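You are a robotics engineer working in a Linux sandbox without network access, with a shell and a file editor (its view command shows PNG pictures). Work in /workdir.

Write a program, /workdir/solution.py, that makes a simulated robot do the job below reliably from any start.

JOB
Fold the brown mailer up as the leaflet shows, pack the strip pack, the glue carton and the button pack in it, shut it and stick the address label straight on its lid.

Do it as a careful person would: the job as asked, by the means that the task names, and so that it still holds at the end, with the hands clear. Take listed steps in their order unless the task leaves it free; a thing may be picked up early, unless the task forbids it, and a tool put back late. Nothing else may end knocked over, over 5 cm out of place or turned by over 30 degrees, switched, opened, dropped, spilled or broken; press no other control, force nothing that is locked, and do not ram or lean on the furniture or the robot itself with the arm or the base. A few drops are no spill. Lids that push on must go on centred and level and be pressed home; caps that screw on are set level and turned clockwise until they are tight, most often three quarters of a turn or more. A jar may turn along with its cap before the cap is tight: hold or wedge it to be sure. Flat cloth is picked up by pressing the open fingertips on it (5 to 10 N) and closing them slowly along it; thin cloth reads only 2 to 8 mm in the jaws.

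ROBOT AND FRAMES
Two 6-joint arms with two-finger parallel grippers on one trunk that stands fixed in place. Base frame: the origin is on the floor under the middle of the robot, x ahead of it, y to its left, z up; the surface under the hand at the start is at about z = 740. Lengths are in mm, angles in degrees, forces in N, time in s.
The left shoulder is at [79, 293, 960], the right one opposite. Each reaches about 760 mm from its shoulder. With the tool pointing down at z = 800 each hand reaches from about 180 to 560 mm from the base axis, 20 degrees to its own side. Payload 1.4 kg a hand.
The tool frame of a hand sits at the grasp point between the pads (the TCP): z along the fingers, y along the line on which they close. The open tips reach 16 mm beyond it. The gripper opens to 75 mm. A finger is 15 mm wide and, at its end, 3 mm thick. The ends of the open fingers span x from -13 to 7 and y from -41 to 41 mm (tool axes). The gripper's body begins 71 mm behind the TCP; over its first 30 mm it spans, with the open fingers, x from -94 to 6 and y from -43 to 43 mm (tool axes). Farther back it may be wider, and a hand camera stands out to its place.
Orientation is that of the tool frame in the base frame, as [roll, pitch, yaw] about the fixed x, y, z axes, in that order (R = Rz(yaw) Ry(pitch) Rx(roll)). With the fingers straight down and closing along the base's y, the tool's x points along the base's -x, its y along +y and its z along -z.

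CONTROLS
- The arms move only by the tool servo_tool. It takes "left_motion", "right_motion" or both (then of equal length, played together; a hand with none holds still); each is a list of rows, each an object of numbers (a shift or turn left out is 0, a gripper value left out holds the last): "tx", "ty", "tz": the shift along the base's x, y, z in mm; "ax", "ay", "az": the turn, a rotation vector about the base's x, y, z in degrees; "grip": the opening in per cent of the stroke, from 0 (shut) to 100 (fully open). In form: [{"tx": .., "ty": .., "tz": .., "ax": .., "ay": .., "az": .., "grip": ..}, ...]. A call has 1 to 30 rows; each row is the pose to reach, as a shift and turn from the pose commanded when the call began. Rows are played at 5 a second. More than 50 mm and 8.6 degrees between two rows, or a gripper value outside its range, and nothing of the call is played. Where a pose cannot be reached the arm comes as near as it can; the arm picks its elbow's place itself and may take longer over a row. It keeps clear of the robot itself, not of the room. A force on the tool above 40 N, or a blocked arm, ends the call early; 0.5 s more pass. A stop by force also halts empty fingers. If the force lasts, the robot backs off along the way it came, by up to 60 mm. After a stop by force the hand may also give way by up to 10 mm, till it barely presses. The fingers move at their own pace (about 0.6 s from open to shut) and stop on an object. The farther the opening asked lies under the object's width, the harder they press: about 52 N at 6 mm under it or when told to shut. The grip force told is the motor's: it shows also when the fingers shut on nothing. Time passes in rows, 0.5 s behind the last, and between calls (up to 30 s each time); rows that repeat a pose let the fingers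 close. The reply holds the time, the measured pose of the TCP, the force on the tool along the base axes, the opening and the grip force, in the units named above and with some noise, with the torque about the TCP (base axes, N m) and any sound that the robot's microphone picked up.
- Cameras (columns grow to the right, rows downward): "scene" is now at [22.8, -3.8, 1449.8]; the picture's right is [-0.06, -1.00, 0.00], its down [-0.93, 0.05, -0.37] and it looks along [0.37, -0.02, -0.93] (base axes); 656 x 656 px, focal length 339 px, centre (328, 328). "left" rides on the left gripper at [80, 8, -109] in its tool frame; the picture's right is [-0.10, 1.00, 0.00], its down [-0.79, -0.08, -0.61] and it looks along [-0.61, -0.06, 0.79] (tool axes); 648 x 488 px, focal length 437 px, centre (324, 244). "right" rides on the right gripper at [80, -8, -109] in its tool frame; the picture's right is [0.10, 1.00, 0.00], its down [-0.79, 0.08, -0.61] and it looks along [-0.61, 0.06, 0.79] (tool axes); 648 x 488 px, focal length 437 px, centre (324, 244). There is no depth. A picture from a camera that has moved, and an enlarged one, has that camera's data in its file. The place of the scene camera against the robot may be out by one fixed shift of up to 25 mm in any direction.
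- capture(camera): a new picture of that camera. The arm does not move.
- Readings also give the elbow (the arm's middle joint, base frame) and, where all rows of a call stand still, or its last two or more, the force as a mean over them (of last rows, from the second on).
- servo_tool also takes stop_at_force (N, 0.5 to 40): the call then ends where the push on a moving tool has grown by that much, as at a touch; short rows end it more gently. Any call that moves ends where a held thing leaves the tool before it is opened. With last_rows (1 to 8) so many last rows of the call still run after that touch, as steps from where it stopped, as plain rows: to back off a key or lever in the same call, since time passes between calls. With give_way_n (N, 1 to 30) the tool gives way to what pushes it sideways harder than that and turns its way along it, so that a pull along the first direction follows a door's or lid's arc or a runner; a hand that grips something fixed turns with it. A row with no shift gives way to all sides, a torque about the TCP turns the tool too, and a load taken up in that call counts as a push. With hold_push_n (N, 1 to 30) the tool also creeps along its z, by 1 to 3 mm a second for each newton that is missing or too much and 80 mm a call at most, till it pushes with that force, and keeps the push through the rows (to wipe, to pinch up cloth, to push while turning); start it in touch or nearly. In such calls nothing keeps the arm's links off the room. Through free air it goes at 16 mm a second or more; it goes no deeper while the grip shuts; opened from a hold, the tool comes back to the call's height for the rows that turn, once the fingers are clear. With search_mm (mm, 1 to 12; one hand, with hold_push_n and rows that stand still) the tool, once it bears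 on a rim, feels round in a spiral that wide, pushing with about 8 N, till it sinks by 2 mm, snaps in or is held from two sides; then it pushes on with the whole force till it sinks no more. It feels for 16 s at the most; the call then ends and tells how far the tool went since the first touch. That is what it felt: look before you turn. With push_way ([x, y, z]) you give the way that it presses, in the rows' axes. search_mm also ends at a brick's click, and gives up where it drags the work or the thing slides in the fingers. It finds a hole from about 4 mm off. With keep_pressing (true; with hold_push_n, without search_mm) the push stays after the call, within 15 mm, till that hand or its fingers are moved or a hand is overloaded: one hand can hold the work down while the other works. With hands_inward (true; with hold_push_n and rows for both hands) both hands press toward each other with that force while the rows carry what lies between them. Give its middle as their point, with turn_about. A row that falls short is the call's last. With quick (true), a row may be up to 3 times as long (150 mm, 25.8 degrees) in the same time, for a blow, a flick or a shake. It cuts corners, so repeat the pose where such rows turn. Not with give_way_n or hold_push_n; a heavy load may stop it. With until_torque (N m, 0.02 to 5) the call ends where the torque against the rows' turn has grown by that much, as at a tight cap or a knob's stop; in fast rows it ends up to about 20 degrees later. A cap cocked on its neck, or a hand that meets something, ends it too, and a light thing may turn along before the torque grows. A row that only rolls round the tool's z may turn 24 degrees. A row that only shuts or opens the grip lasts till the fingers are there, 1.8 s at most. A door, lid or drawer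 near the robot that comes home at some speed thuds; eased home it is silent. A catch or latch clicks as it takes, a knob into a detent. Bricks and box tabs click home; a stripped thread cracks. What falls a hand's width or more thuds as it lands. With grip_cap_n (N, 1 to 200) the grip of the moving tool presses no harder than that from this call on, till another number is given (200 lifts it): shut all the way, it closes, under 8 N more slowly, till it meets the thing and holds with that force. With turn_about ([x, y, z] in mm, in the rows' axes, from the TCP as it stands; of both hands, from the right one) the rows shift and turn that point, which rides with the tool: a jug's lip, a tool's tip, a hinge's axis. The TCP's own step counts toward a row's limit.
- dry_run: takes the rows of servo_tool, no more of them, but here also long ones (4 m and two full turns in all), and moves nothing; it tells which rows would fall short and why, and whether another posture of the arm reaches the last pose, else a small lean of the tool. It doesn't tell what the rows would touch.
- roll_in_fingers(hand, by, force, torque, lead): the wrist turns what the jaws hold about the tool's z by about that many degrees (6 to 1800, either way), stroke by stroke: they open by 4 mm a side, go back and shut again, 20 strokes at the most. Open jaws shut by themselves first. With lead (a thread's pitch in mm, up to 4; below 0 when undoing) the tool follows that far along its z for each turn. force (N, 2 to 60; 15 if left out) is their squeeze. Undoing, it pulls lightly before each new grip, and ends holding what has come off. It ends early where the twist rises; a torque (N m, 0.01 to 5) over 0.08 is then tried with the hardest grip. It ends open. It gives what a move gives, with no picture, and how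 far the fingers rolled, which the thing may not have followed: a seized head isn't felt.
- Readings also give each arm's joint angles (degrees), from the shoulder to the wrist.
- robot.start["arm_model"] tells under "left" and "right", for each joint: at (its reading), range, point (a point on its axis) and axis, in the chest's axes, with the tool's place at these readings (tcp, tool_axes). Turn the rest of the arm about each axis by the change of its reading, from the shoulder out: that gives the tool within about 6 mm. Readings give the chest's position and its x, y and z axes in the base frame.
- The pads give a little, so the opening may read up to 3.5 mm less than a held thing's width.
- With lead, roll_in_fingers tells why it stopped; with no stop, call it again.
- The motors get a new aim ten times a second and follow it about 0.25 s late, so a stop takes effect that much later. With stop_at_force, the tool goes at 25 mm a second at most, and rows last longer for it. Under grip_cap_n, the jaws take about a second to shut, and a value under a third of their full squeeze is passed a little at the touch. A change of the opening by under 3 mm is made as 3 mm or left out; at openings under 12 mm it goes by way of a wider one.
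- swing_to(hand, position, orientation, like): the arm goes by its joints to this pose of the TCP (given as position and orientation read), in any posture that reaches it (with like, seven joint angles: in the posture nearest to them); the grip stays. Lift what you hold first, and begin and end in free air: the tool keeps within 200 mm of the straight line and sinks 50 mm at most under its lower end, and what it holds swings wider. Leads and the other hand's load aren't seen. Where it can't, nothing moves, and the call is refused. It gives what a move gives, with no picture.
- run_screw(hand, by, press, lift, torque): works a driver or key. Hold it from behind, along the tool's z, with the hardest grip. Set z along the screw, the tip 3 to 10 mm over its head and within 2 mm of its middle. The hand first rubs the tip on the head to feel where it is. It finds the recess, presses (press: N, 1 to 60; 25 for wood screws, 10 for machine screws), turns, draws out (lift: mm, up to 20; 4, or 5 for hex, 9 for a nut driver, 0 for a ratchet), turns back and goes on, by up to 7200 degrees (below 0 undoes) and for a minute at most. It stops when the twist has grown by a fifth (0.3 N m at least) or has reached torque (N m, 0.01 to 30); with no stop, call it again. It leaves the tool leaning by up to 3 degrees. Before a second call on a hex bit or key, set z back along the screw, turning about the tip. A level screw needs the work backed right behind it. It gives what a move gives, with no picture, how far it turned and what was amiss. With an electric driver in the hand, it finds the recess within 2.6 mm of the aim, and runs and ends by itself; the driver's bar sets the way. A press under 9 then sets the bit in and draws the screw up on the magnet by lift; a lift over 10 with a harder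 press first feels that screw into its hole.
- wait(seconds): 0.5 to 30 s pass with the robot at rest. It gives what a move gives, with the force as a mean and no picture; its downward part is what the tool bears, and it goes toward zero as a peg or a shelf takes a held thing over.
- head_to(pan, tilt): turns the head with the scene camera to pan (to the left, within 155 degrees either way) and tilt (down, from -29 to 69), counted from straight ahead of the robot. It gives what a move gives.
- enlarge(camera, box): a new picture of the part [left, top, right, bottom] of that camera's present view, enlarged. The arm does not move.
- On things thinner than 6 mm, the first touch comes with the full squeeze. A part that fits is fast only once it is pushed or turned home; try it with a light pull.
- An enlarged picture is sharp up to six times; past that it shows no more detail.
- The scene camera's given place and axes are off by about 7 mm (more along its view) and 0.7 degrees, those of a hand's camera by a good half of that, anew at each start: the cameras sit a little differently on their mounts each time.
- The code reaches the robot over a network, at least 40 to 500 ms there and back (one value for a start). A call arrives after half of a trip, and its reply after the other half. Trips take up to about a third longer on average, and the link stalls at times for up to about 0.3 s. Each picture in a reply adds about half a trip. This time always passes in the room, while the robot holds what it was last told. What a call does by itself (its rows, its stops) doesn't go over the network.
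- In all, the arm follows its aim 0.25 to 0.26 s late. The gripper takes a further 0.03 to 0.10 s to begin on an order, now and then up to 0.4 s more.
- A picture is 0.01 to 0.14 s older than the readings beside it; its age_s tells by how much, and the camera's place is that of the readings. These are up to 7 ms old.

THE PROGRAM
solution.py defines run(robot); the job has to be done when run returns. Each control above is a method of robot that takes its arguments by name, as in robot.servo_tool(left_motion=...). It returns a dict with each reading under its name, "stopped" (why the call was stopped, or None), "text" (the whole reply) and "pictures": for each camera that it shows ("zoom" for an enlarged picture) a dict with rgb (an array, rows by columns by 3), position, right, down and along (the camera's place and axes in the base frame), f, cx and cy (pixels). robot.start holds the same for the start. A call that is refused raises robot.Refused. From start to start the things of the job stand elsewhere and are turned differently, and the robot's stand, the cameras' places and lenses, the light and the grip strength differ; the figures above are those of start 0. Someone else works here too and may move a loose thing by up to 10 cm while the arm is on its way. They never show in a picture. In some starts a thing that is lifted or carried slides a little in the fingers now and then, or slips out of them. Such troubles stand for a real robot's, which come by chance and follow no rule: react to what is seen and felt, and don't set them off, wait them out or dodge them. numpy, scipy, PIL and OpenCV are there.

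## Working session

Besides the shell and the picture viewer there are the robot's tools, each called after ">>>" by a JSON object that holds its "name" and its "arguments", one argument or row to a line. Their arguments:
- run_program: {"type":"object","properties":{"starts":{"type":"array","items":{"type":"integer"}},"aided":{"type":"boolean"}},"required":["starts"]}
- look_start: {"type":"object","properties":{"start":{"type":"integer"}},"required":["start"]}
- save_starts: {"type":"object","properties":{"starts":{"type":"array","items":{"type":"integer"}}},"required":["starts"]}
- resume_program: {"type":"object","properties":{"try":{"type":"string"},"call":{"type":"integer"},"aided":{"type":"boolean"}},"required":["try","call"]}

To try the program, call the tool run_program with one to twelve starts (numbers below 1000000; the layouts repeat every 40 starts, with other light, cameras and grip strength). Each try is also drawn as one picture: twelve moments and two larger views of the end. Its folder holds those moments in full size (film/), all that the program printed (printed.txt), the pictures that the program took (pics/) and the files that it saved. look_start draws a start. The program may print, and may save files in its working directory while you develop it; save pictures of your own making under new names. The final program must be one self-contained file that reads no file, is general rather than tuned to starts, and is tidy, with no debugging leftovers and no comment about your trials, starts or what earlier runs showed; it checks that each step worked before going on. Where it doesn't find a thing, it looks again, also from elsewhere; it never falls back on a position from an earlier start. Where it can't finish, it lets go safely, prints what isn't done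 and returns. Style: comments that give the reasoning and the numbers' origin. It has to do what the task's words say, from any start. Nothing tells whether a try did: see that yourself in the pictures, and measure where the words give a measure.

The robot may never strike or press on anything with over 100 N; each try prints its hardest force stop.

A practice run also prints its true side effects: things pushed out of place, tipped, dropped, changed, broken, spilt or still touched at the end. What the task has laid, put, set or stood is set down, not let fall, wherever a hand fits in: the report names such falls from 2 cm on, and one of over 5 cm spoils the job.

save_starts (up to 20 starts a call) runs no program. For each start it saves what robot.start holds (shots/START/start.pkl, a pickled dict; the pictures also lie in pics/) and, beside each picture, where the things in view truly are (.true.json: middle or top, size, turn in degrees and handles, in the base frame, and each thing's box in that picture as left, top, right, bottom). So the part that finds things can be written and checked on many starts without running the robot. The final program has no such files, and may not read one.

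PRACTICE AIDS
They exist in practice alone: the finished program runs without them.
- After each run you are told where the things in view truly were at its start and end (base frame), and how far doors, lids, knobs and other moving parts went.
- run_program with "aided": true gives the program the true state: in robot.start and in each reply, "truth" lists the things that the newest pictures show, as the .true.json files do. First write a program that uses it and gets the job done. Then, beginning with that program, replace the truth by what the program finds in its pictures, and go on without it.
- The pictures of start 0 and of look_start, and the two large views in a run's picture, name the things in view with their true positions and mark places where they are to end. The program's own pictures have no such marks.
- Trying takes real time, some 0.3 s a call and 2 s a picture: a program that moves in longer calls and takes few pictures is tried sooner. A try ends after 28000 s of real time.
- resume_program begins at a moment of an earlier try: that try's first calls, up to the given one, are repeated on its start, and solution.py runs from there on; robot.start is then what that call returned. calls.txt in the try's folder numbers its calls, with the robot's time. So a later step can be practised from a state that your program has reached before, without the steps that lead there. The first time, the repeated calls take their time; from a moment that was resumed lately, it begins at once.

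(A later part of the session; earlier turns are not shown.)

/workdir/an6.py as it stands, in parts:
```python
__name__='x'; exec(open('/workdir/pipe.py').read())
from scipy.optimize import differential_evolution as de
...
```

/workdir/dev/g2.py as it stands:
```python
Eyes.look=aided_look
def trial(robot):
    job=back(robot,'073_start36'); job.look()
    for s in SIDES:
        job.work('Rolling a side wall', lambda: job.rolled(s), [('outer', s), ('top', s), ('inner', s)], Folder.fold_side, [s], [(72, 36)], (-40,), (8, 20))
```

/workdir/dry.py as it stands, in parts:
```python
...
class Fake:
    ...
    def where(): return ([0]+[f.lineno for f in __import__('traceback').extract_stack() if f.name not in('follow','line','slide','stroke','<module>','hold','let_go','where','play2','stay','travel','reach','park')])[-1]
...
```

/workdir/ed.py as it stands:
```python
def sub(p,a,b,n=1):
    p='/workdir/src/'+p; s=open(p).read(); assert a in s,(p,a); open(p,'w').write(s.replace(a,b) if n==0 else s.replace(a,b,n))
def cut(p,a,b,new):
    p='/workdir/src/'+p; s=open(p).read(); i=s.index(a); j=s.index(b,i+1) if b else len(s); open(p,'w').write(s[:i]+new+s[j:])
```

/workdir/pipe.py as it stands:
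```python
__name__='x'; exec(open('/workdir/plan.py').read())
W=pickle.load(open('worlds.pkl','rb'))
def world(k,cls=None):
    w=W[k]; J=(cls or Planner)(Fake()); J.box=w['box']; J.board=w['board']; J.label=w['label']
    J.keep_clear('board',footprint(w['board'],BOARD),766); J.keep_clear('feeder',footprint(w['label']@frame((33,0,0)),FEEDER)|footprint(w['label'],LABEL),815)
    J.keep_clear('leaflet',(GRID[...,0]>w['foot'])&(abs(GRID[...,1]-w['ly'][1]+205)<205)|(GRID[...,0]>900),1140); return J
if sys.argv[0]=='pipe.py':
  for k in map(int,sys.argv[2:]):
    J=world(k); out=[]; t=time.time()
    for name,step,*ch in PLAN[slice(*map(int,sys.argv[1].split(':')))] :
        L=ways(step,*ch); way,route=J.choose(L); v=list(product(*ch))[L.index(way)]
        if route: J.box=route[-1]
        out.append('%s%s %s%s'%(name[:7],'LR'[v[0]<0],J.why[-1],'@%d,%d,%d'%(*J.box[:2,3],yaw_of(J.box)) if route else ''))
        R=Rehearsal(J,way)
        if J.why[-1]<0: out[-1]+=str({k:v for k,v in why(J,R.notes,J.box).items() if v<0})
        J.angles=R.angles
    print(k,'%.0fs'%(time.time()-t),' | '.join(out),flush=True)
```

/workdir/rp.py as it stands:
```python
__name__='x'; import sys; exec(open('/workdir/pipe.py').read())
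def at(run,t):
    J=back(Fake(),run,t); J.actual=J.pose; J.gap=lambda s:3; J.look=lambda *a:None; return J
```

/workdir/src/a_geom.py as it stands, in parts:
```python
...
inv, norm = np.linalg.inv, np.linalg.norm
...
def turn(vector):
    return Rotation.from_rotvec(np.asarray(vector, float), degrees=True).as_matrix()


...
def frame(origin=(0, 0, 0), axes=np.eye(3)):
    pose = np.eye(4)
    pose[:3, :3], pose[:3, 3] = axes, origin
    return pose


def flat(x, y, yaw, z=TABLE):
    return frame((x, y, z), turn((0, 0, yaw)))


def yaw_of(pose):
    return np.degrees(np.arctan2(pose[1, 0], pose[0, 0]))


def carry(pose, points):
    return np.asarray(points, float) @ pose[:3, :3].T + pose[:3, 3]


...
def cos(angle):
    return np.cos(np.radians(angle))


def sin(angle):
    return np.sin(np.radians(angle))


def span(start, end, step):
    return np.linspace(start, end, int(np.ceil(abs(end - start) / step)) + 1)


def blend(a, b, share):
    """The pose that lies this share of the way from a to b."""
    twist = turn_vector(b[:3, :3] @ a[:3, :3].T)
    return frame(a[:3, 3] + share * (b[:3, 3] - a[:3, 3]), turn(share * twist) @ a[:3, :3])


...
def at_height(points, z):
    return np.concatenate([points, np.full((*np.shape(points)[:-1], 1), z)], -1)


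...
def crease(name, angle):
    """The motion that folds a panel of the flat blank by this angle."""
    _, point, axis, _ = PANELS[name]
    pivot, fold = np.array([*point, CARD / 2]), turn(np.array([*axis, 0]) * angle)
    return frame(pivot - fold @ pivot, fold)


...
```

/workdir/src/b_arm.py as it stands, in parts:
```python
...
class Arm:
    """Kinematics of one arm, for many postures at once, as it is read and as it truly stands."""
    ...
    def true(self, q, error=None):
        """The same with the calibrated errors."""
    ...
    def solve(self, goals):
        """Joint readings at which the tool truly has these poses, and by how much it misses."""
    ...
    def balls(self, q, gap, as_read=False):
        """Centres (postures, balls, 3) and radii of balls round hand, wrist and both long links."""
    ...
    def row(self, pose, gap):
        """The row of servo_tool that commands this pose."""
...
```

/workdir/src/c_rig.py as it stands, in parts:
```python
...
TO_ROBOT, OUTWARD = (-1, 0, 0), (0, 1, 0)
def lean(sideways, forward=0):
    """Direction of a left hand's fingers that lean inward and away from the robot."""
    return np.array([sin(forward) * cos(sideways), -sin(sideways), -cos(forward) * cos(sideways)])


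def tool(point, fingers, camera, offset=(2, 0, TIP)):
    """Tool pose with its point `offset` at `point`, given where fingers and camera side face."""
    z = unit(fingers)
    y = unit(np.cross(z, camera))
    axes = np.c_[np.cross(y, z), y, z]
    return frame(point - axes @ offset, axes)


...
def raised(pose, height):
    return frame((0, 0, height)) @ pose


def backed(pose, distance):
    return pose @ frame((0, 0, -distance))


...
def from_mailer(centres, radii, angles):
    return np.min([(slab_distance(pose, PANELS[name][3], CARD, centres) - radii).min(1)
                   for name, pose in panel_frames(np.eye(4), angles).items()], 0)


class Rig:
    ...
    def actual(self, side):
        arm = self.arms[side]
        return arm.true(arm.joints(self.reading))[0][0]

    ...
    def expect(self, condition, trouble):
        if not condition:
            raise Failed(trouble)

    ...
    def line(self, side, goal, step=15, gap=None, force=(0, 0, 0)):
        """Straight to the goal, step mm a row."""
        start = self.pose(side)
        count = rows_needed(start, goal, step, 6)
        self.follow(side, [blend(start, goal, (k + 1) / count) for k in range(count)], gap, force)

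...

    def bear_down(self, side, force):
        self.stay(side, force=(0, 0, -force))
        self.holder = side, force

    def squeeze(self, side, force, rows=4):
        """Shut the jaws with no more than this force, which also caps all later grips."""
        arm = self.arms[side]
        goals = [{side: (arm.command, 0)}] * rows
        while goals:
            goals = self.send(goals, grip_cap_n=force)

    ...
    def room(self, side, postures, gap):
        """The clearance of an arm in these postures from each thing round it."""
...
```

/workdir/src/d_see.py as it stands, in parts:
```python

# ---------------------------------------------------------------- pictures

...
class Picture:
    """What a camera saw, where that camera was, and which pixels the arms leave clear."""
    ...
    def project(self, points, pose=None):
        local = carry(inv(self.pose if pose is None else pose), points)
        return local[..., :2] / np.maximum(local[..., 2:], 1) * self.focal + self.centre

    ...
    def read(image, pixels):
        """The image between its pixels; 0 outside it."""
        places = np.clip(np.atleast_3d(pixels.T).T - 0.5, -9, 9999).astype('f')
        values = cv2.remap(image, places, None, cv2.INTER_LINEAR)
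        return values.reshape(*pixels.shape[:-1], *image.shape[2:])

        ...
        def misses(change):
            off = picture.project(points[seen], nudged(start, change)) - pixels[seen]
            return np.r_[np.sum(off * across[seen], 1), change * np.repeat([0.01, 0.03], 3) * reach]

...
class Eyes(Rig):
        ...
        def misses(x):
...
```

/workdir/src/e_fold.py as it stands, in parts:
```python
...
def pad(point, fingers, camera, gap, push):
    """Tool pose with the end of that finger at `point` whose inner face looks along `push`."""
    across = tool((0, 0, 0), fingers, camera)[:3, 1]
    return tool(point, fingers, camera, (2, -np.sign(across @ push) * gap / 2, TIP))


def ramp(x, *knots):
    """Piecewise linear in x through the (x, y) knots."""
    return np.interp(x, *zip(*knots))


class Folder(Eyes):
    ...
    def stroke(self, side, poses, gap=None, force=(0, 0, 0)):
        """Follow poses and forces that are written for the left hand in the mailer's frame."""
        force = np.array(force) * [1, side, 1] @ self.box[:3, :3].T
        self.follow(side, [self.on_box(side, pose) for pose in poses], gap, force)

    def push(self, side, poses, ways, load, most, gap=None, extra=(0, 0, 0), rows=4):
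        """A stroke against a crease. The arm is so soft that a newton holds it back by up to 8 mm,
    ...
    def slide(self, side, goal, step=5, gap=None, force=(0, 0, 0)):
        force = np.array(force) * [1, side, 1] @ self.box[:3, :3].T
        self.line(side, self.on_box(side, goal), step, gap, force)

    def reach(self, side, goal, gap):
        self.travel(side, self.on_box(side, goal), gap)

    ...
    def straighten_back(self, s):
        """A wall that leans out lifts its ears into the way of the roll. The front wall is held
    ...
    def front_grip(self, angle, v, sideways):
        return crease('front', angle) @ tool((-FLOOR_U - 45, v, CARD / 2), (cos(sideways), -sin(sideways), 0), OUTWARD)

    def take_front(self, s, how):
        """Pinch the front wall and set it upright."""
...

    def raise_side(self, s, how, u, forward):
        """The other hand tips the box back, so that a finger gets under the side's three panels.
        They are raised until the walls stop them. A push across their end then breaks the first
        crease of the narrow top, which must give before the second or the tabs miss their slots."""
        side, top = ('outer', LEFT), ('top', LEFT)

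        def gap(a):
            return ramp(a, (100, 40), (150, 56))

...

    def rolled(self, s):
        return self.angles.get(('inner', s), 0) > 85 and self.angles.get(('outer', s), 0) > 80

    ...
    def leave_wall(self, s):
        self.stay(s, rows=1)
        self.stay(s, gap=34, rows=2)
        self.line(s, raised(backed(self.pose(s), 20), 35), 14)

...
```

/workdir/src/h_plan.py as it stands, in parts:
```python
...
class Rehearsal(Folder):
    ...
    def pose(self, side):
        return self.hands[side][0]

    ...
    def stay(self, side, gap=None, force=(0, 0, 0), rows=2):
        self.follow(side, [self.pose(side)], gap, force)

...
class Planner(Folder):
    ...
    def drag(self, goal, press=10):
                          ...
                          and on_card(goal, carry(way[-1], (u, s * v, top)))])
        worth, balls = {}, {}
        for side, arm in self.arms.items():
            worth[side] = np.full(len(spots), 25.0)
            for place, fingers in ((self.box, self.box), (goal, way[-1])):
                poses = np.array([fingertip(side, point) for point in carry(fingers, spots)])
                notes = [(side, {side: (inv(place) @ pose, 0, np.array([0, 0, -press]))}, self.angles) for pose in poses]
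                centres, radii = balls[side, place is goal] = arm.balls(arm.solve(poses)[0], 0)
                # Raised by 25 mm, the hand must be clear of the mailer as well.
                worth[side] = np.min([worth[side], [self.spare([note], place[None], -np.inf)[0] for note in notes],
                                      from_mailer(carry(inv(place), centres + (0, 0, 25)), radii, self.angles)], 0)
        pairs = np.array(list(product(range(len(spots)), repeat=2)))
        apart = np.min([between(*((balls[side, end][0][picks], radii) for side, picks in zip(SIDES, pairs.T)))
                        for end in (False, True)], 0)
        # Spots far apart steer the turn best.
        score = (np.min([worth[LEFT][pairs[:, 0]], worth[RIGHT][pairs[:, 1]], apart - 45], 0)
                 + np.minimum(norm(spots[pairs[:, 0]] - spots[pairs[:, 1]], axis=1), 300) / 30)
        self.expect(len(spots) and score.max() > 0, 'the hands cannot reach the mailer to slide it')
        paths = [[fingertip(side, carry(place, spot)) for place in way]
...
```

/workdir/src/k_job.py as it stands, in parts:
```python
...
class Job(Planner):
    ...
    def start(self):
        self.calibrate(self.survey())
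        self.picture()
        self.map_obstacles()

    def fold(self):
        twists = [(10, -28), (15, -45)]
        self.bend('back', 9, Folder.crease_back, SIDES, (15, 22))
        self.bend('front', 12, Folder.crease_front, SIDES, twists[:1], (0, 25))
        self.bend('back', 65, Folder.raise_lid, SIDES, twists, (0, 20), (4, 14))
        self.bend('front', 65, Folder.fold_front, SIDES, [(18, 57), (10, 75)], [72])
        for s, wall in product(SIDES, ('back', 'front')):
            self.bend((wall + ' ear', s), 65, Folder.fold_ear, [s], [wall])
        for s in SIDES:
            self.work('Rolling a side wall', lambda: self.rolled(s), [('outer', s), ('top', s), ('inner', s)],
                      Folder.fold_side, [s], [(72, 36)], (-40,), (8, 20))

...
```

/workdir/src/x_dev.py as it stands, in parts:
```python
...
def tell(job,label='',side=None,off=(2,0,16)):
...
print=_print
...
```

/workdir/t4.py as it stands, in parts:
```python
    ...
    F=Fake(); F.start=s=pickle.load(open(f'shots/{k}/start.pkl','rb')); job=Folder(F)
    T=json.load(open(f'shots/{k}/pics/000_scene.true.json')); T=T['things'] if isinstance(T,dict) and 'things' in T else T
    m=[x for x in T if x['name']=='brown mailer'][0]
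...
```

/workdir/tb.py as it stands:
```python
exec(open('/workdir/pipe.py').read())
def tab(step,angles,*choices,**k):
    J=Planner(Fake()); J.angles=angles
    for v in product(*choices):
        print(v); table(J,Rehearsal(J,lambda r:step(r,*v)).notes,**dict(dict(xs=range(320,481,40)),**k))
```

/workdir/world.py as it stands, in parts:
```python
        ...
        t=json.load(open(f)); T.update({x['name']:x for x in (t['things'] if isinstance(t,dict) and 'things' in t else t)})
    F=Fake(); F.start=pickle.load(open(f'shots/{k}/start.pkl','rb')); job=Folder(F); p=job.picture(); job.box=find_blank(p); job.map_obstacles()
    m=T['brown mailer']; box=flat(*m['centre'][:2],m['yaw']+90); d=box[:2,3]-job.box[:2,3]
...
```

```bash
cd /workdir && awk '$2>1085 && $2<1101' runs/076_start36/calls.txt; grep -v "^   spots\|^   leg" runs/076_start36/tell.txt | cut -c1-150 | sed -n '121,200p' | grep -v load | head -40; cat > t1.py <<'E'
exec(open('/workdir/rp.py').read())
for t in (1089.5,1230.5):
  J=at('076_start36',t); print(J.box[:2,3],yaw_of(J.box),J.angles['tilt'])
  def play(side,q,gap=None,force=0):
    r=J.room(side,np.array(q),40); print(side,len(q),{k:(int(v.min()),int(v.argmin())) for k,v in r.items() if v.min()<25}); J.arms[side].aim=q[-1]
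    if side==1: print(J.arms[1].true(q)[0][:,:3,3].round()[::3], q[-1].round())
  J.play=play; J.stroke=lambda *a,**k:None; J.push=lambda *a,**k:1/0
  try: J.raise_side(1,(72,36),-40,8)
  except ZeroDivisionError: pass
E
python3 t1.py
```

```text
403 1085.4 s servo_tool
404 1087.0 s servo_tool
405 1089.3 s servo_tool
406 1094.0 s servo_tool
407 1095.7 s servo_tool
408 1097.5 s servo_tool
409 1098.9 s servo_tool
410 1100.9 s servo_tool
1635 gap 2.2 [-1.9  1.3 -3.6] F13
1638 f8 [-2.5  0.9 -5. ] F12
1640 f14 [-5.3 -0.9 -7.4] F13
1641 f20 [-7.2 -1.3 -9.3] F13
1644 open [ 0.6  2.3 -2.4] F13 Rbe=85
1647 out [ 0.  -2.1 -4.3] F12
   1663 [411.7 103.7 -11.1] Rfe=89 Rout=1 Rtop=28 Rinn=-1 Rbe=85 
== 1663.0 Rolling a side wall (-1, (72, 36), -40, 8) (28,)
1675 gripped 2.4 [-3.1 -1.1 -0.5] box[409.8 111.1 -10.6   0. ]
1685 beside [-2.8 -1.9 -1.6] F17
1687 v160 z92 [-1.2  2.3  0.9] F18
1688 v122 z102 [ 2.  13.6  5.1] F17
1690 v92 z106 [-0.3 13.  -0.6] F17
1692 v70 z97 [-6.2  3.5 -8.8] F19
1693 v60 z77 [ -5.4  -6.2 -10.3] F19
1695 v62 z56 [ -8.  -15.  -12.2] F17
1697 v72 z38 [ -9.  -16.4 -12.9] F17
1698 v78 z20 [ -9.2 -15.  -12.8] F17
1700 v86 z13 [-4.4 -7.7 -6.1] F18
1702 v101 z11 [-0.8 -1.2 -4. ] F19
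1704 gap 2.2 [ 0.3  1.3 -3.8] F17 box[410.9 111.3 -10.1   0. ] Rbe=88
1706 f8 [-1.1  0.1 -5.7] F17 Rfe=87
1708 f14 [-3.1 -0.5 -7.3] F16
1709 f20 [-4.2 -0.9 -9.1] F18
1712 open [ 2.4  3.6 -2.6] F17 Rbe=85
1715 out [ 0.2 -2.  -5.4] F18
   1732 [412.1 104.7 -10.9] Rout=1 Rtop=28 Rinn=-0 
== 1731.6 Rolling a side wall (-1, (72, 36), -40, 8) (26,)
1743 gripped 2.4 [-3.6 -1.2 -0.8]
1754 beside [-4.1 -0.7 -3.1] F16
1755 v160 z92 [0.  4.4 0.6] F13
1757 v122 z102 [ 1.  14.4  5.3] F12
1758 v92 z106 [-0.4 14.3 -0.6] F12
1760 v70 z97 [-4.7  4.7 -8. ] F11
1762 v60 z77 [ -6.3  -6.3 -11.5] F13
1763 v62 z56 [ -8.8 -13.2 -11.6] F13
1765 v72 z38 [-10.8 -17.9 -12.3] F13
1767 v78 z20 [ -9.9 -16.1 -12.4] F13
1768 v86 z13 [-4.2 -7.5 -6. ] F14
1771 v101 z11 [ 0.   0.1 -3.8] F13 Rbe=87
[471.1 -48.2] 21.176802777026737 18
1 15 {'mailer': (17, 14)}
[[491. 172. 926.]
 [491. 172. 976.]
 [440. 183. 925.]
 [380. 190. 881.]
 [337. 193. 839.]] [ -6.  22. 144.  -8.  46.  27.]
1 4 {'table': (3, 3), 'mailer': (-1, 3)}
[[335. 192. 797.]
 [335. 192. 771.]] [ -6.  31. 145. -17.  46.  27.]
1 6 {'table': (3, 0), 'mailer': (-1, 5)}
[[338. 186. 771.]
 [346. 166. 771.]] [  3.  33. 143. -24.  50.  37.]
-1 2 {'mailer': (12, 0)}
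[446.3 -27.4] 16.08256312194179 18
1 14 {'mailer': (17, 13)}
[[485. 190. 926.]
 [485. 190. 976.]
 [428. 211. 917.]
 [358. 223. 869.]
 [334. 225. 822.]] [-12.  24. 138.   8.  43.  11.]
1 4 {'table': (3, 3), 'mailer': (-1, 3)}
[[333. 224. 797.]
 [333. 224. 771.]] [-12.  32. 138.  -1.  43.  11.]
1 6 {'board': (22, 5), 'table': (3, 0), 'mailer': (-1, 5)}
[[335. 218. 771.]
 [340. 198. 771.]] [ -4.  33. 139. -11.  45.  23.]
-1 2 {'mailer': (12, 0)}
```

```bash
cd /workdir
python3 - <<'E'
exec(open('ed.py').read())
cut('e_fold.py','    def raise_side(self, s, how, u, forward):','    def rolled(self','''    def push_ears(self, s):
        """An ear that stands out would catch on the rising side wall: both are pushed in."""
        def at(v):
            return tool((0, v, 40), lean(48, 6), OUTWARD)

        self.reach(s, raised(at(142), 50), 62)
        self.slide(s, at(142), 12)
        self.slide(s, at(90), 9, force=(0, -1.2, 0)); tell(self,'ears',s)
        self.slide(s, at(130), 12)
        self.slide(s, raised(at(140), 50), 14); tell(self,'off',s)
        self.angles.update({('front ear', s): 87, ('back ear', s): 87})

    def raise_side(self, s, how, forward):
        """The other hand tips the box back, so that a finger gets under the side's three panels.
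        They are raised until the walls stop them. A push across their end then breaks the first
        crease of the narrow top, which must give before the second or the tabs miss their slots."""
        side, top = ('outer', LEFT), ('top', LEFT)

        def gap(a):
            return ramp(a, (100, 40), (150, 56))

        def at(a):
            outer, steep = min(a, 90), min(a + 30, 85)
            edge = carry(crease(side, outer) @ crease(top, a - outer), (-42, 258, 0))
            # The nearer to the top's two creases the push, the more surely the first one gives.
            depth = ramp(a, (30, 21), (60, 28), (90, 42))
            point = edge - depth * np.array([0, cos(max(a, steep)), sin(max(a, steep))])
            return pad(point, lean(90 - steep, ramp(a, (12, forward), (70, 22))), TO_ROBOT, gap(a), (0, -1, 0))

        # A fingertip that touched the table on its way in would jam there.
        grip, under = self.front_grip(89, *how), raised(at(12), -3)
        self.stay(-s)
        self.angles['tilt'] = 21
        self.stroke(-s, [crease('back', -a) @ grip for a in span(3, 21, 3)]); tell(self,'tipped',-s)
        self.settle(-s); tell(self,'settled',-s)
        self.reach(s, frame((0, 36, 35)) @ under, gap(12))
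        self.slide(s, frame((0, 36, 0)) @ under, 10); tell(self,'beside',s)
        self.slide(s, under, 8); tell(self,'under',s)
        self.stroke(-s, [crease('back', -a) @ grip for a in span(18, 0, 3)], force=(0, 0, -3))
        self.bear_down(-s, 16); tell(self,'down',-s)
        self.angles['tilt'] = 0
        for arc, load, most in ((span(12, 92, 5), 1.0, 3), (span(97, 157, 5), 3.8, 5.2)):
            self.push(s, [at(a) for a in arc], [(0, -sin(a), cos(a)) for a in arc], load, most, [gap(a) for a in arc])
        eased = crease(side, -50) @ at(122)
        self.stroke(s, [blend(at(157), eased, share) for share in np.linspace(0, 1, 10)], gap(122)); tell(self,'eased',s)
        self.slide(s, backed(eased, 62), 14); tell(self,'off',s)
        self.angles.update({('outer', s): 38, ('top', s): 32})

    def astride(self, v, z, gap, forward=38, sideways=0):
        """The hand over a side wall, its inner fingertip at v and z."""
        return pad((ramp(forward, (22, -5), (38, 18)), v, z), lean(sideways, forward), TO_ROBOT, gap, (0, 1, 0))

    def roll(self, s):
        """The inner finger takes the inner wall round and down, keeping well away from its end;
        then the jaws close on both walls low down, which draws the tabs over the floor."""
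        # v and z of the inner fingertip, gap, forward and sideways lean, force along v and z
        way = np.array([(195, 84, 30, 22, 20, 0, 0), (160, 92, 55, 22, 20, -1, 0),
                        (122, 102, 75, 22, 15, -2, 0), (92, 106, 75, 22, 5, -2, -1.5),
                        (70, 97, 75, 22, 0, -2, -3), (60, 77, 75, 22, 0, -1.2, -3.5),
                        (62, 56, 75, 24, 0, 0, -3.5), (72, 38, 68, 30, 0, 1, -3.5),
                        (78, 21, 50, 36, 0, 0.5, -3), (86, 15, 30, 38, 0, 0.3, -2), (101, 14, 9, 38, 0, 0, -1.5)])
        self.reach(s, raised(self.astride(*way[0, :5]), 50), 30)
        self.slide(s, self.astride(*way[0, :5]), 10); tell(self,'beside',s)
        rows = np.vstack([np.linspace(a, b, 5)[1:] for a, b in zip(way, way[1:])])
        for part in np.array_split(rows, 5):
            self.stroke(s, [self.astride(*row[:5]) for row in part], np.where(part[:, 2] < 15, 0, part[:, 2]),
                        np.c_[0 * part[:, 0], part[:, 5:]]); tell(self,'v%d z%d'%tuple(part[-1,:2]),s)
        self.seat(s)

    def seat(self, s):
        """A light grip keeps the tabs over their slots while the palm presses them home."""
        heard = self.clicks
        self.squeeze(s, 200); tell(self,'gap %.1f'%self.gap(s),s)
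        if self.gap(s) < 14:
            self.squeeze(s, 7)
            for force in (8, 15, 22):
                if self.clicks == heard:
                    self.stay(s, force=(0, 0, -force), rows=3); tell(self,'f%d'%force,s)
        self.stay(s, rows=1)
        # An inner wall that has not locked springs back and could hook the finger.
        gap = 30 if self.clicks > heard else 75
        self.stay(s, gap=gap, rows=3); tell(self,'open',s)
        self.slide(s, raised(self.astride(105 - gap / 2, 14, gap), 80), 10); tell(self,'out',s)
        self.angles.update({('outer', s): 90, ('top', s): 81, ('inner', s): 99})

    def fold_side(self, s, how, forward):
        self.take_front(-s, how)
        self.bear_down(-s, 16)
        if self.angles.get(('outer', s), 0) < 25:
            self.push_ears(s)
            self.raise_side(s, how, forward)
            self.look(('outer', s), ('top', s), ('inner', s))
            self.expect(self.angles['outer', s] > 25, 'the side wall has not risen')
        if not self.rolled(-s):
            self.straighten_back(s)
        self.roll(s)
        self.leave_wall(-s)

''')
sub('c_rig.py','    def bear_down(self','''    def settle(self, side):
        """The joints' friction varies: go on by what the tool still misses."""
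        miss = (self.pose(side) - self.actual(side))[:3, 3]
        if norm(miss) > 4:
            self.line(side, frame(miss) @ self.pose(side), 6)

    def bear_down(self''')
sub('k_job.py',"[(72, 36)], (-40,), (8, 20))","[(66, 36)], (8, 20))")
sub('h_plan.py',"""                # Raised by 25 mm, the hand must be clear of the mailer as well.
""","""                # All of the hand but its fingertips must be clear of the mailer as well.
""")
sub('h_plan.py',"from_mailer(carry(inv(place), centres + (0, 0, 25)), radii, self.angles)], 0)","""from_mailer(carry(inv(place), centres[:, radii > 5]), radii[radii > 5], self.angles) - 3], 0)""")
E
sed -i 's/\[(72, 36)\], (-40,)/[(66, 36)]/' dev/g2.py; sh mk.sh g2; cat > t2.py <<'E'
exec(open('/workdir/tb.py').read())
tab(Folder.fold_side,A(front=74,back=72,ears=85),[1],[(66,36)],[8])
tab(Folder.push_ears,A(front=74,back=72,ears=85),[1])
tab(Folder.roll,A(front=74,back=72,ears=85),[1])
E
python3 t2.py
```

```text
(1, (66, 36), 8)
480          |         |         |         |  04431. |         |         
440          |         |         |   444321| 4444322 |   ....  |         
400          |         |    4443 | .4444321|.0122221 |         |         
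360          |         |   132322|  ..12221|         |         |         
320          |         |         |     ... |         |         |         
(1,)
480          |    3694 |  0599999| 28999999|499999999|999999999|999999999
440          |    39999|  .599999| 17999999|299999999|999999999|999999999
400      1696|    49999|   699999| .7999999|.79999999|799999999|996679999
360      3899|    59999|   699999|  6999999| 49999999|398679999|221022222
320      4999|    69999|   699999|  4999999| 19879999| 33113333|         
(1,)
480          | 699999. |99999998 |99999999 |99999999 |99999999 |99999997 
440  1699991 |79999999 |999999993|999999997|778999997|556789995|34677777 
400 489999997|999999999|677899999|334567999|001245799|..0135666|..0233333
360 889999999|344567999|000134679|....12456| ...02223| ...00000| ........
320 112345789|....02356|  ...1112|   ......|         |         |         
```

```bash
cd /workdir && cat > t3.py <<'E'
exec(open('/workdir/pipe.py').read().replace("__name__='x'; ","") if 0 else "__name__='x'"); exec(open('/workdir/pipe.py').read())
import json
tiles=[];rows=[]
for k in range(40):
    st=pickle.load(open(f'shots/{k}/start.pkl','rb')); P=Picture(st['pictures']['scene'])
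    T={t['name']:t for t in (lambda j:j if isinstance(j,list) else j.get('things',j))(json.load(open(f'shots/{k}/pics/000_scene.true.json')))}
    b=W[k]['board']; g=np.stack(np.meshgrid(np.arange(130,-130,-1.6),np.arange(130,-130,-1.6),indexing='ij'),2)+b[:2,3]
    tiles.append(P.read(P.rgb,P.project(at_height(g,757))))
    rows.append([k]+[(*map(int,T[n]['centre'][:2]),int(T[n]['yaw'])) if n in T else None for n in ('strip pack','button pack')])
cv2.imwrite('v/m.png',np.vstack([np.hstack(tiles[i:i+8]) for i in range(0,40,8)])[...,::-1].astype('u1')); print(rows); print(T['strip pack'])
E
python3 t3.py
```

```text
[[0, (549, 396, -36), (461, 275, -36)], [1, (546, 252, 127), (666, 342, 127)], [2, (354, 518, 11), (382, 371, 11)], [3, (411, 486, 79), (558, 458, 79)], [4, (511, 438, 94), (660, 449, 94)], [5, (384, 515, 14), (419, 369, 14)], [6, (462, 305, -160), (412, 446, -160)], [7, (677, 385, -53), (558, 295, -53)], [8, (340, 330, 122), (468, 408, 122)], [9, (590, 577, -18), (545, 434, -18)], [10, (358, 313, 119), (490, 385, 119)], [11, (496, 449, -32), (417, 321, -32)], [12, (493, 482, 109), (635, 530, 109)], [13, (374, 445, 59), (502, 368, 59)], [14, (580, 605, -29), (508, 473, -29)], [15, (672, 358, -63), (537, 291, -63)], [16, (655, 573, 5), (668, 424, 5)], [17, (624, 452, -2), (619, 302, -2)], [18, (534, 301, 118), (667, 371, 118)], [19, (557, 361, 134), (665, 465, 134)], [20, (666, 415, -104), (520, 451, -104)], [21, (659, 387, -83), (510, 369, -83)], [22, (650, 380, -21), (598, 239, -21)], [23, (590, 263, 158), (645, 402, 158)], [24, (630, 622, 14), (666, 477, 14)], [25, (495, 413, 20), (547, 272, 20)], [26, (499, 483, -48), (387, 383, -48)], [27, (460, 345, 128), (579, 436, 128)], [28, (448, 555, -54), (326, 467, -54)], [29, (438, 413, 142), (531, 531, 142)], [30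, (661, 310, -103), (516, 345, -103)], [31, (429, 397, 125), (552, 484, 125)], [32, (549, 326, -98), (401, 348, -98)], [33, (408, 454, 113), (546, 513, 113)], [34, (539, 593, -13), (506, 447, -13)], [35, (389, 428, 128), (507, 520, 128)], [36, (617, 342, -90), (467, 343, -90)], [37, (642, 369, 179), None], [38, (732, 330, -39), (638, 213, -39)], [39, (503, 272, 86), (652, 261, 86)]]
{'name': 'strip pack', 'centre': [503.0, 272.0, 757.0], 'size': [125.0, 36.0, 16.0], 'yaw': 86.0, 'tilt': 0, 'foot_top_z': [749.0, 765.0], 'box': [203, 353, 246, 369]}
```

View /workdir/v/m.png

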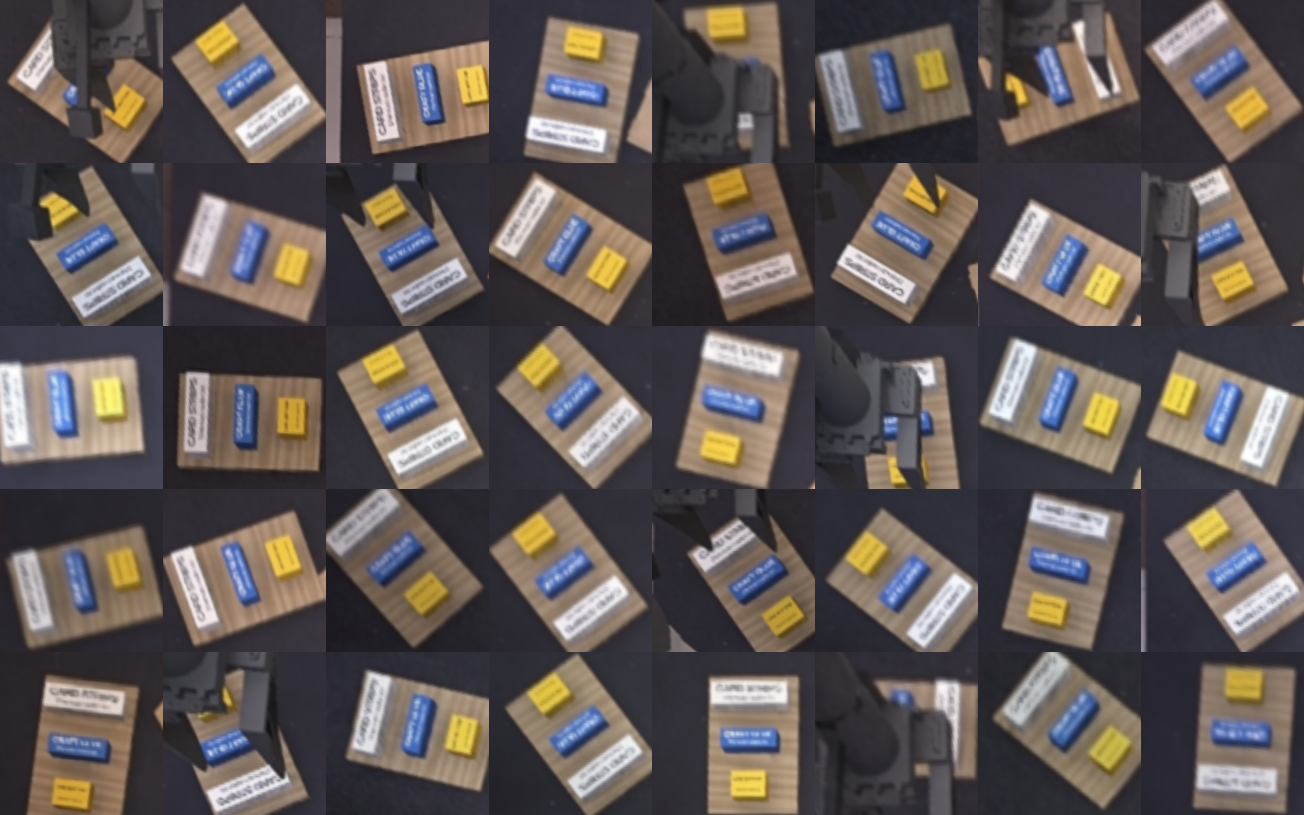

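```bash
cd /workdir && cat > t3.py <<'E'
__name__='x'; exec(open('/workdir/pipe.py').read())
import json
PK={}
for k in range(40):
    T={t['name']:t for t in (lambda j:j if isinstance(j,list) else j.get('things',j))(json.load(open(f'shots/{k}/pics/000_scene.true.json')))}
    s=T['strip pack']; g=T.get('glue carton') or T['order picking board']; a=np.array(s['centre'][:2]); b=np.array(g['centre'][:2])
    PK[k]={n:flat(*p,s['yaw'],749) for n,p in (('strip',a),('glue',b),('button',2*b-a))}
pickle.dump(PK,open('packs.pkl','wb'))
arm=Arm(LEFT,Fake().start); out=[]
C=[(t,r,f) for t in (0,8,-8,16,-16,24,-24,32,-32,40,-40) for r in (0,15,-15,30,-30,45,-45) for f in (1,-1)]
G=np.array([tool((0,0,8),turn((t,0,0))@(sin(r),0,-cos(r)),(f,0,0)) for t,r,f in C])
for k in PK:
  for n,P in PK[k].items():
    Ps=[P]+([P@flat(0,0,90,0)] if n=='button' else []); best=None
    for P in Ps:
      q,miss=arm.solve(P@G); c,rad=arm.balls(q,50); low=(c[...,2]-rad)[:,rad>8].min(1)
      ok=(miss<1)&(q[:,2]-arm.limits[0,2]>16)&(np.minimum(q-arm.limits[0],arm.limits[1]-q).min(1)>4)&(low>755)
      if ok.any():
        b=min((abs(C[i][0]),abs(C[i][1])) for i in np.flatnonzero(ok)); best=b if best is None else min(b,best)
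    if best!=(0,0): out.append((k,n[0],best))
print(out)
E
python3 t3.py
```

```text
[(1, 'g', (0, 15)), (1, 'b', (0, 30)), (3, 'b', (0, 15)), (4, 'g', (0, 15)), (4, 'b', (0, 30)), (7, 's', (8, 45)), (7, 'g', (0, 30)), (9, 's', (0, 45)), (9, 'g', (0, 15)), (12, 'g', (8, 0)), (12, 'b', (0, 30)), (14, 's', (0, 45)), (14, 'g', (0, 15)), (15, 's', (16, 0)), (16, 's', (0, 45)), (16, 'g', (0, 45)), (16, 'b', (0, 30)), (17, 's', (0, 30)), (17, 'g', (0, 30)), (17, 'b', (0, 30)), (18, 'b', (0, 30)), (19, 'g', (0, 30)), (19, 'b', (0, 45)), (20, 's', (8, 45)), (21, 's', (16, 15)), (22, 's', (0, 30)), (22, 'g', (0, 30)), (23, 's', (0, 15)), (23, 'g', (0, 30)), (23, 'b', (0, 30)), (24, 's', (0, 45)), (24, 'g', (0, 45)), (24, 'b', (0, 45)), (30, 's', (16, 0)), (34, 's', (0, 30)), (34, 'g', (0, 15)), (36, 's', (8, 0)), (37, 's', (0, 30)), (37, 'g', (0, 30)), (37, 'b', (0, 45)), (38, 's', (16, 45)), (38, 'g', (0, 45)), (38, 'b', (0, 30)), (39, 'b', (0, 30))]
```

```bash
cd /workdir && for r in 063 065; do sed -n '/^def trial/,$p' runs/${r}_start36/solution.py; cut -c1-200 runs/${r}_start36/printed.txt | head -24; done
```

```text
def trial(robot):
    job=back(robot,'062'); s=-1; lam=45
    lab=flat(374,-343,8,815)
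    def grip(label,lam=lam): return label@tool((-37,0,0),lean(0,lam),(0,1,0))
    job.travel(s,backed(grip(lab),35),34); job.line(s,grip(lab),8); tell(job,'at',s); snap(job,'a','right')
    job.squeeze(s,200); tell(job,'gap %.1f'%job.reading['right_finger_gap'],s); snap(job,'b','right'); told(job,'address label')
    job.line(s,raised(grip(lab),30),4); tell(job,'up',s); snap(job,'c','right'); told(job,'address label')
    job.line(s,raised(grip(lab),100),8); tell(job,'up',s); snap(job,'d','right'); told(job,'address label'); told(job,'label feeder')
    zoom(job,(370,-343,880))
830 at [-9.7  4.8 -9. ] box[396.6  83.5 -10.3   0. ] Ltop=80 Lfe=90 Lout=90 Linn=100 Lwin=100 Rout=90 Rtop=81 front=89 lid=92
833 gap 0.3 [ 3.5  4.4 10.5]
    address label ([382.0, -341.0, 826.0], [62.0, 100.0, 0.0], -82.0, 0, [815.0, 837.0])
835 up [ 1.  -0.   0.1]
    address label ([376.0, -348.0, 834.0], [62.0, 100.0, 0.0], -84.0, 20, [815.0, 853.0])
838 up [0.5 0.5 0.4]
    address label ([362.0, -349.0, 885.0], [62.0, 100.0, 0.0], -84.0, 53, [846.0, 923.0])
    label feeder ([406.0, -338.0, 777.0], [120.0, 118.0, 75.0], -82.0, 0, [740.0, 815.0])
def trial(robot):
    job=back(robot,'063'); s=-1; lam=48; truth_look(job)
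    lab=job.box@flat(1,-20,40,74)
    def at(a,up=0):
        r=81+5*a/55
        return lab@tool((50-r*cos(a),0,r*sin(a)+up),lean(0,lam),(0,1,0))
    job.travel(s,at(55,30),None or 0); tell(job,'above',s); snap(job,'a','right'); told(job,'address label')
    job.line(s,at(55),5); tell(job,'touch',s); told(job,'address label')
    job.follow(s,[at(a) for a in span(55,30,4)]); tell(job,'30',s); snap(job,'b','right'); told(job,'address label')
    job.follow(s,[at(a) for a in span(30,7,4)]); tell(job,'7',s); snap(job,'c','right'); told(job,'address label')
    job.stay(s,gap=12,rows=3); tell(job,'open',s); snap(job,'d','right'); told(job,'address label')
    job.line(s,lab@frame((-30,0,4))@inv(lab)@at(7),4); tell(job,'out',s); snap(job,'e','right'); told(job,'address label')
    zoom(job,lab[:3,3])
845 above [-8.5 -1.3 -7.9] box[396.6  83.6 -10.3   0. ] lid=92 Rtop=81 front=89 Rout=90 back=91 Ltop=80 Lwin=100 Linn=100 Lfe=90 Lout=90
    address label ([412.0, 77.0, 879.0], [62.0, 100.0, 0.0], -61.0, 50, [841.0, 917.0])
847 touch [-4.4 -0.3 -5.6] Rwin=100 tuck=88 Rinn=99
    address label ([415.0, 79.0, 852.0], [62.0, 100.0, 0.0], -61.0, 48, [815.0, 889.0])
850 30 [-0.4 -3.1 -5.2]
    address label ([409.0, 68.0, 838.0], [62.0, 100.0, 0.0], -62.0, 26, [815.0, 861.0])
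852 7 [ 1.6 -0.1  2.5] box[398.1  84.9 -10.3   0. ] Rfe=90
    address label ([406.0, 66.0, 825.0], [62.0, 100.0, 0.0], -62.0, 2, [813.0, 836.0])
854 open [ 1.7 -0.3  1.1]
    address label ([405.0, 65.0, 823.0], [62.0, 100.0, 0.0], -62.0, 1, [814.0, 831.0])
857 out [-1.4 -1.3 -3.6] box[397.3  83.7 -10.1   0. ]
    address label ([403.0, 63.0, 814.0], [62.0, 100.0, 0.0], -62.0, 2, [812.0, 817.0])
```

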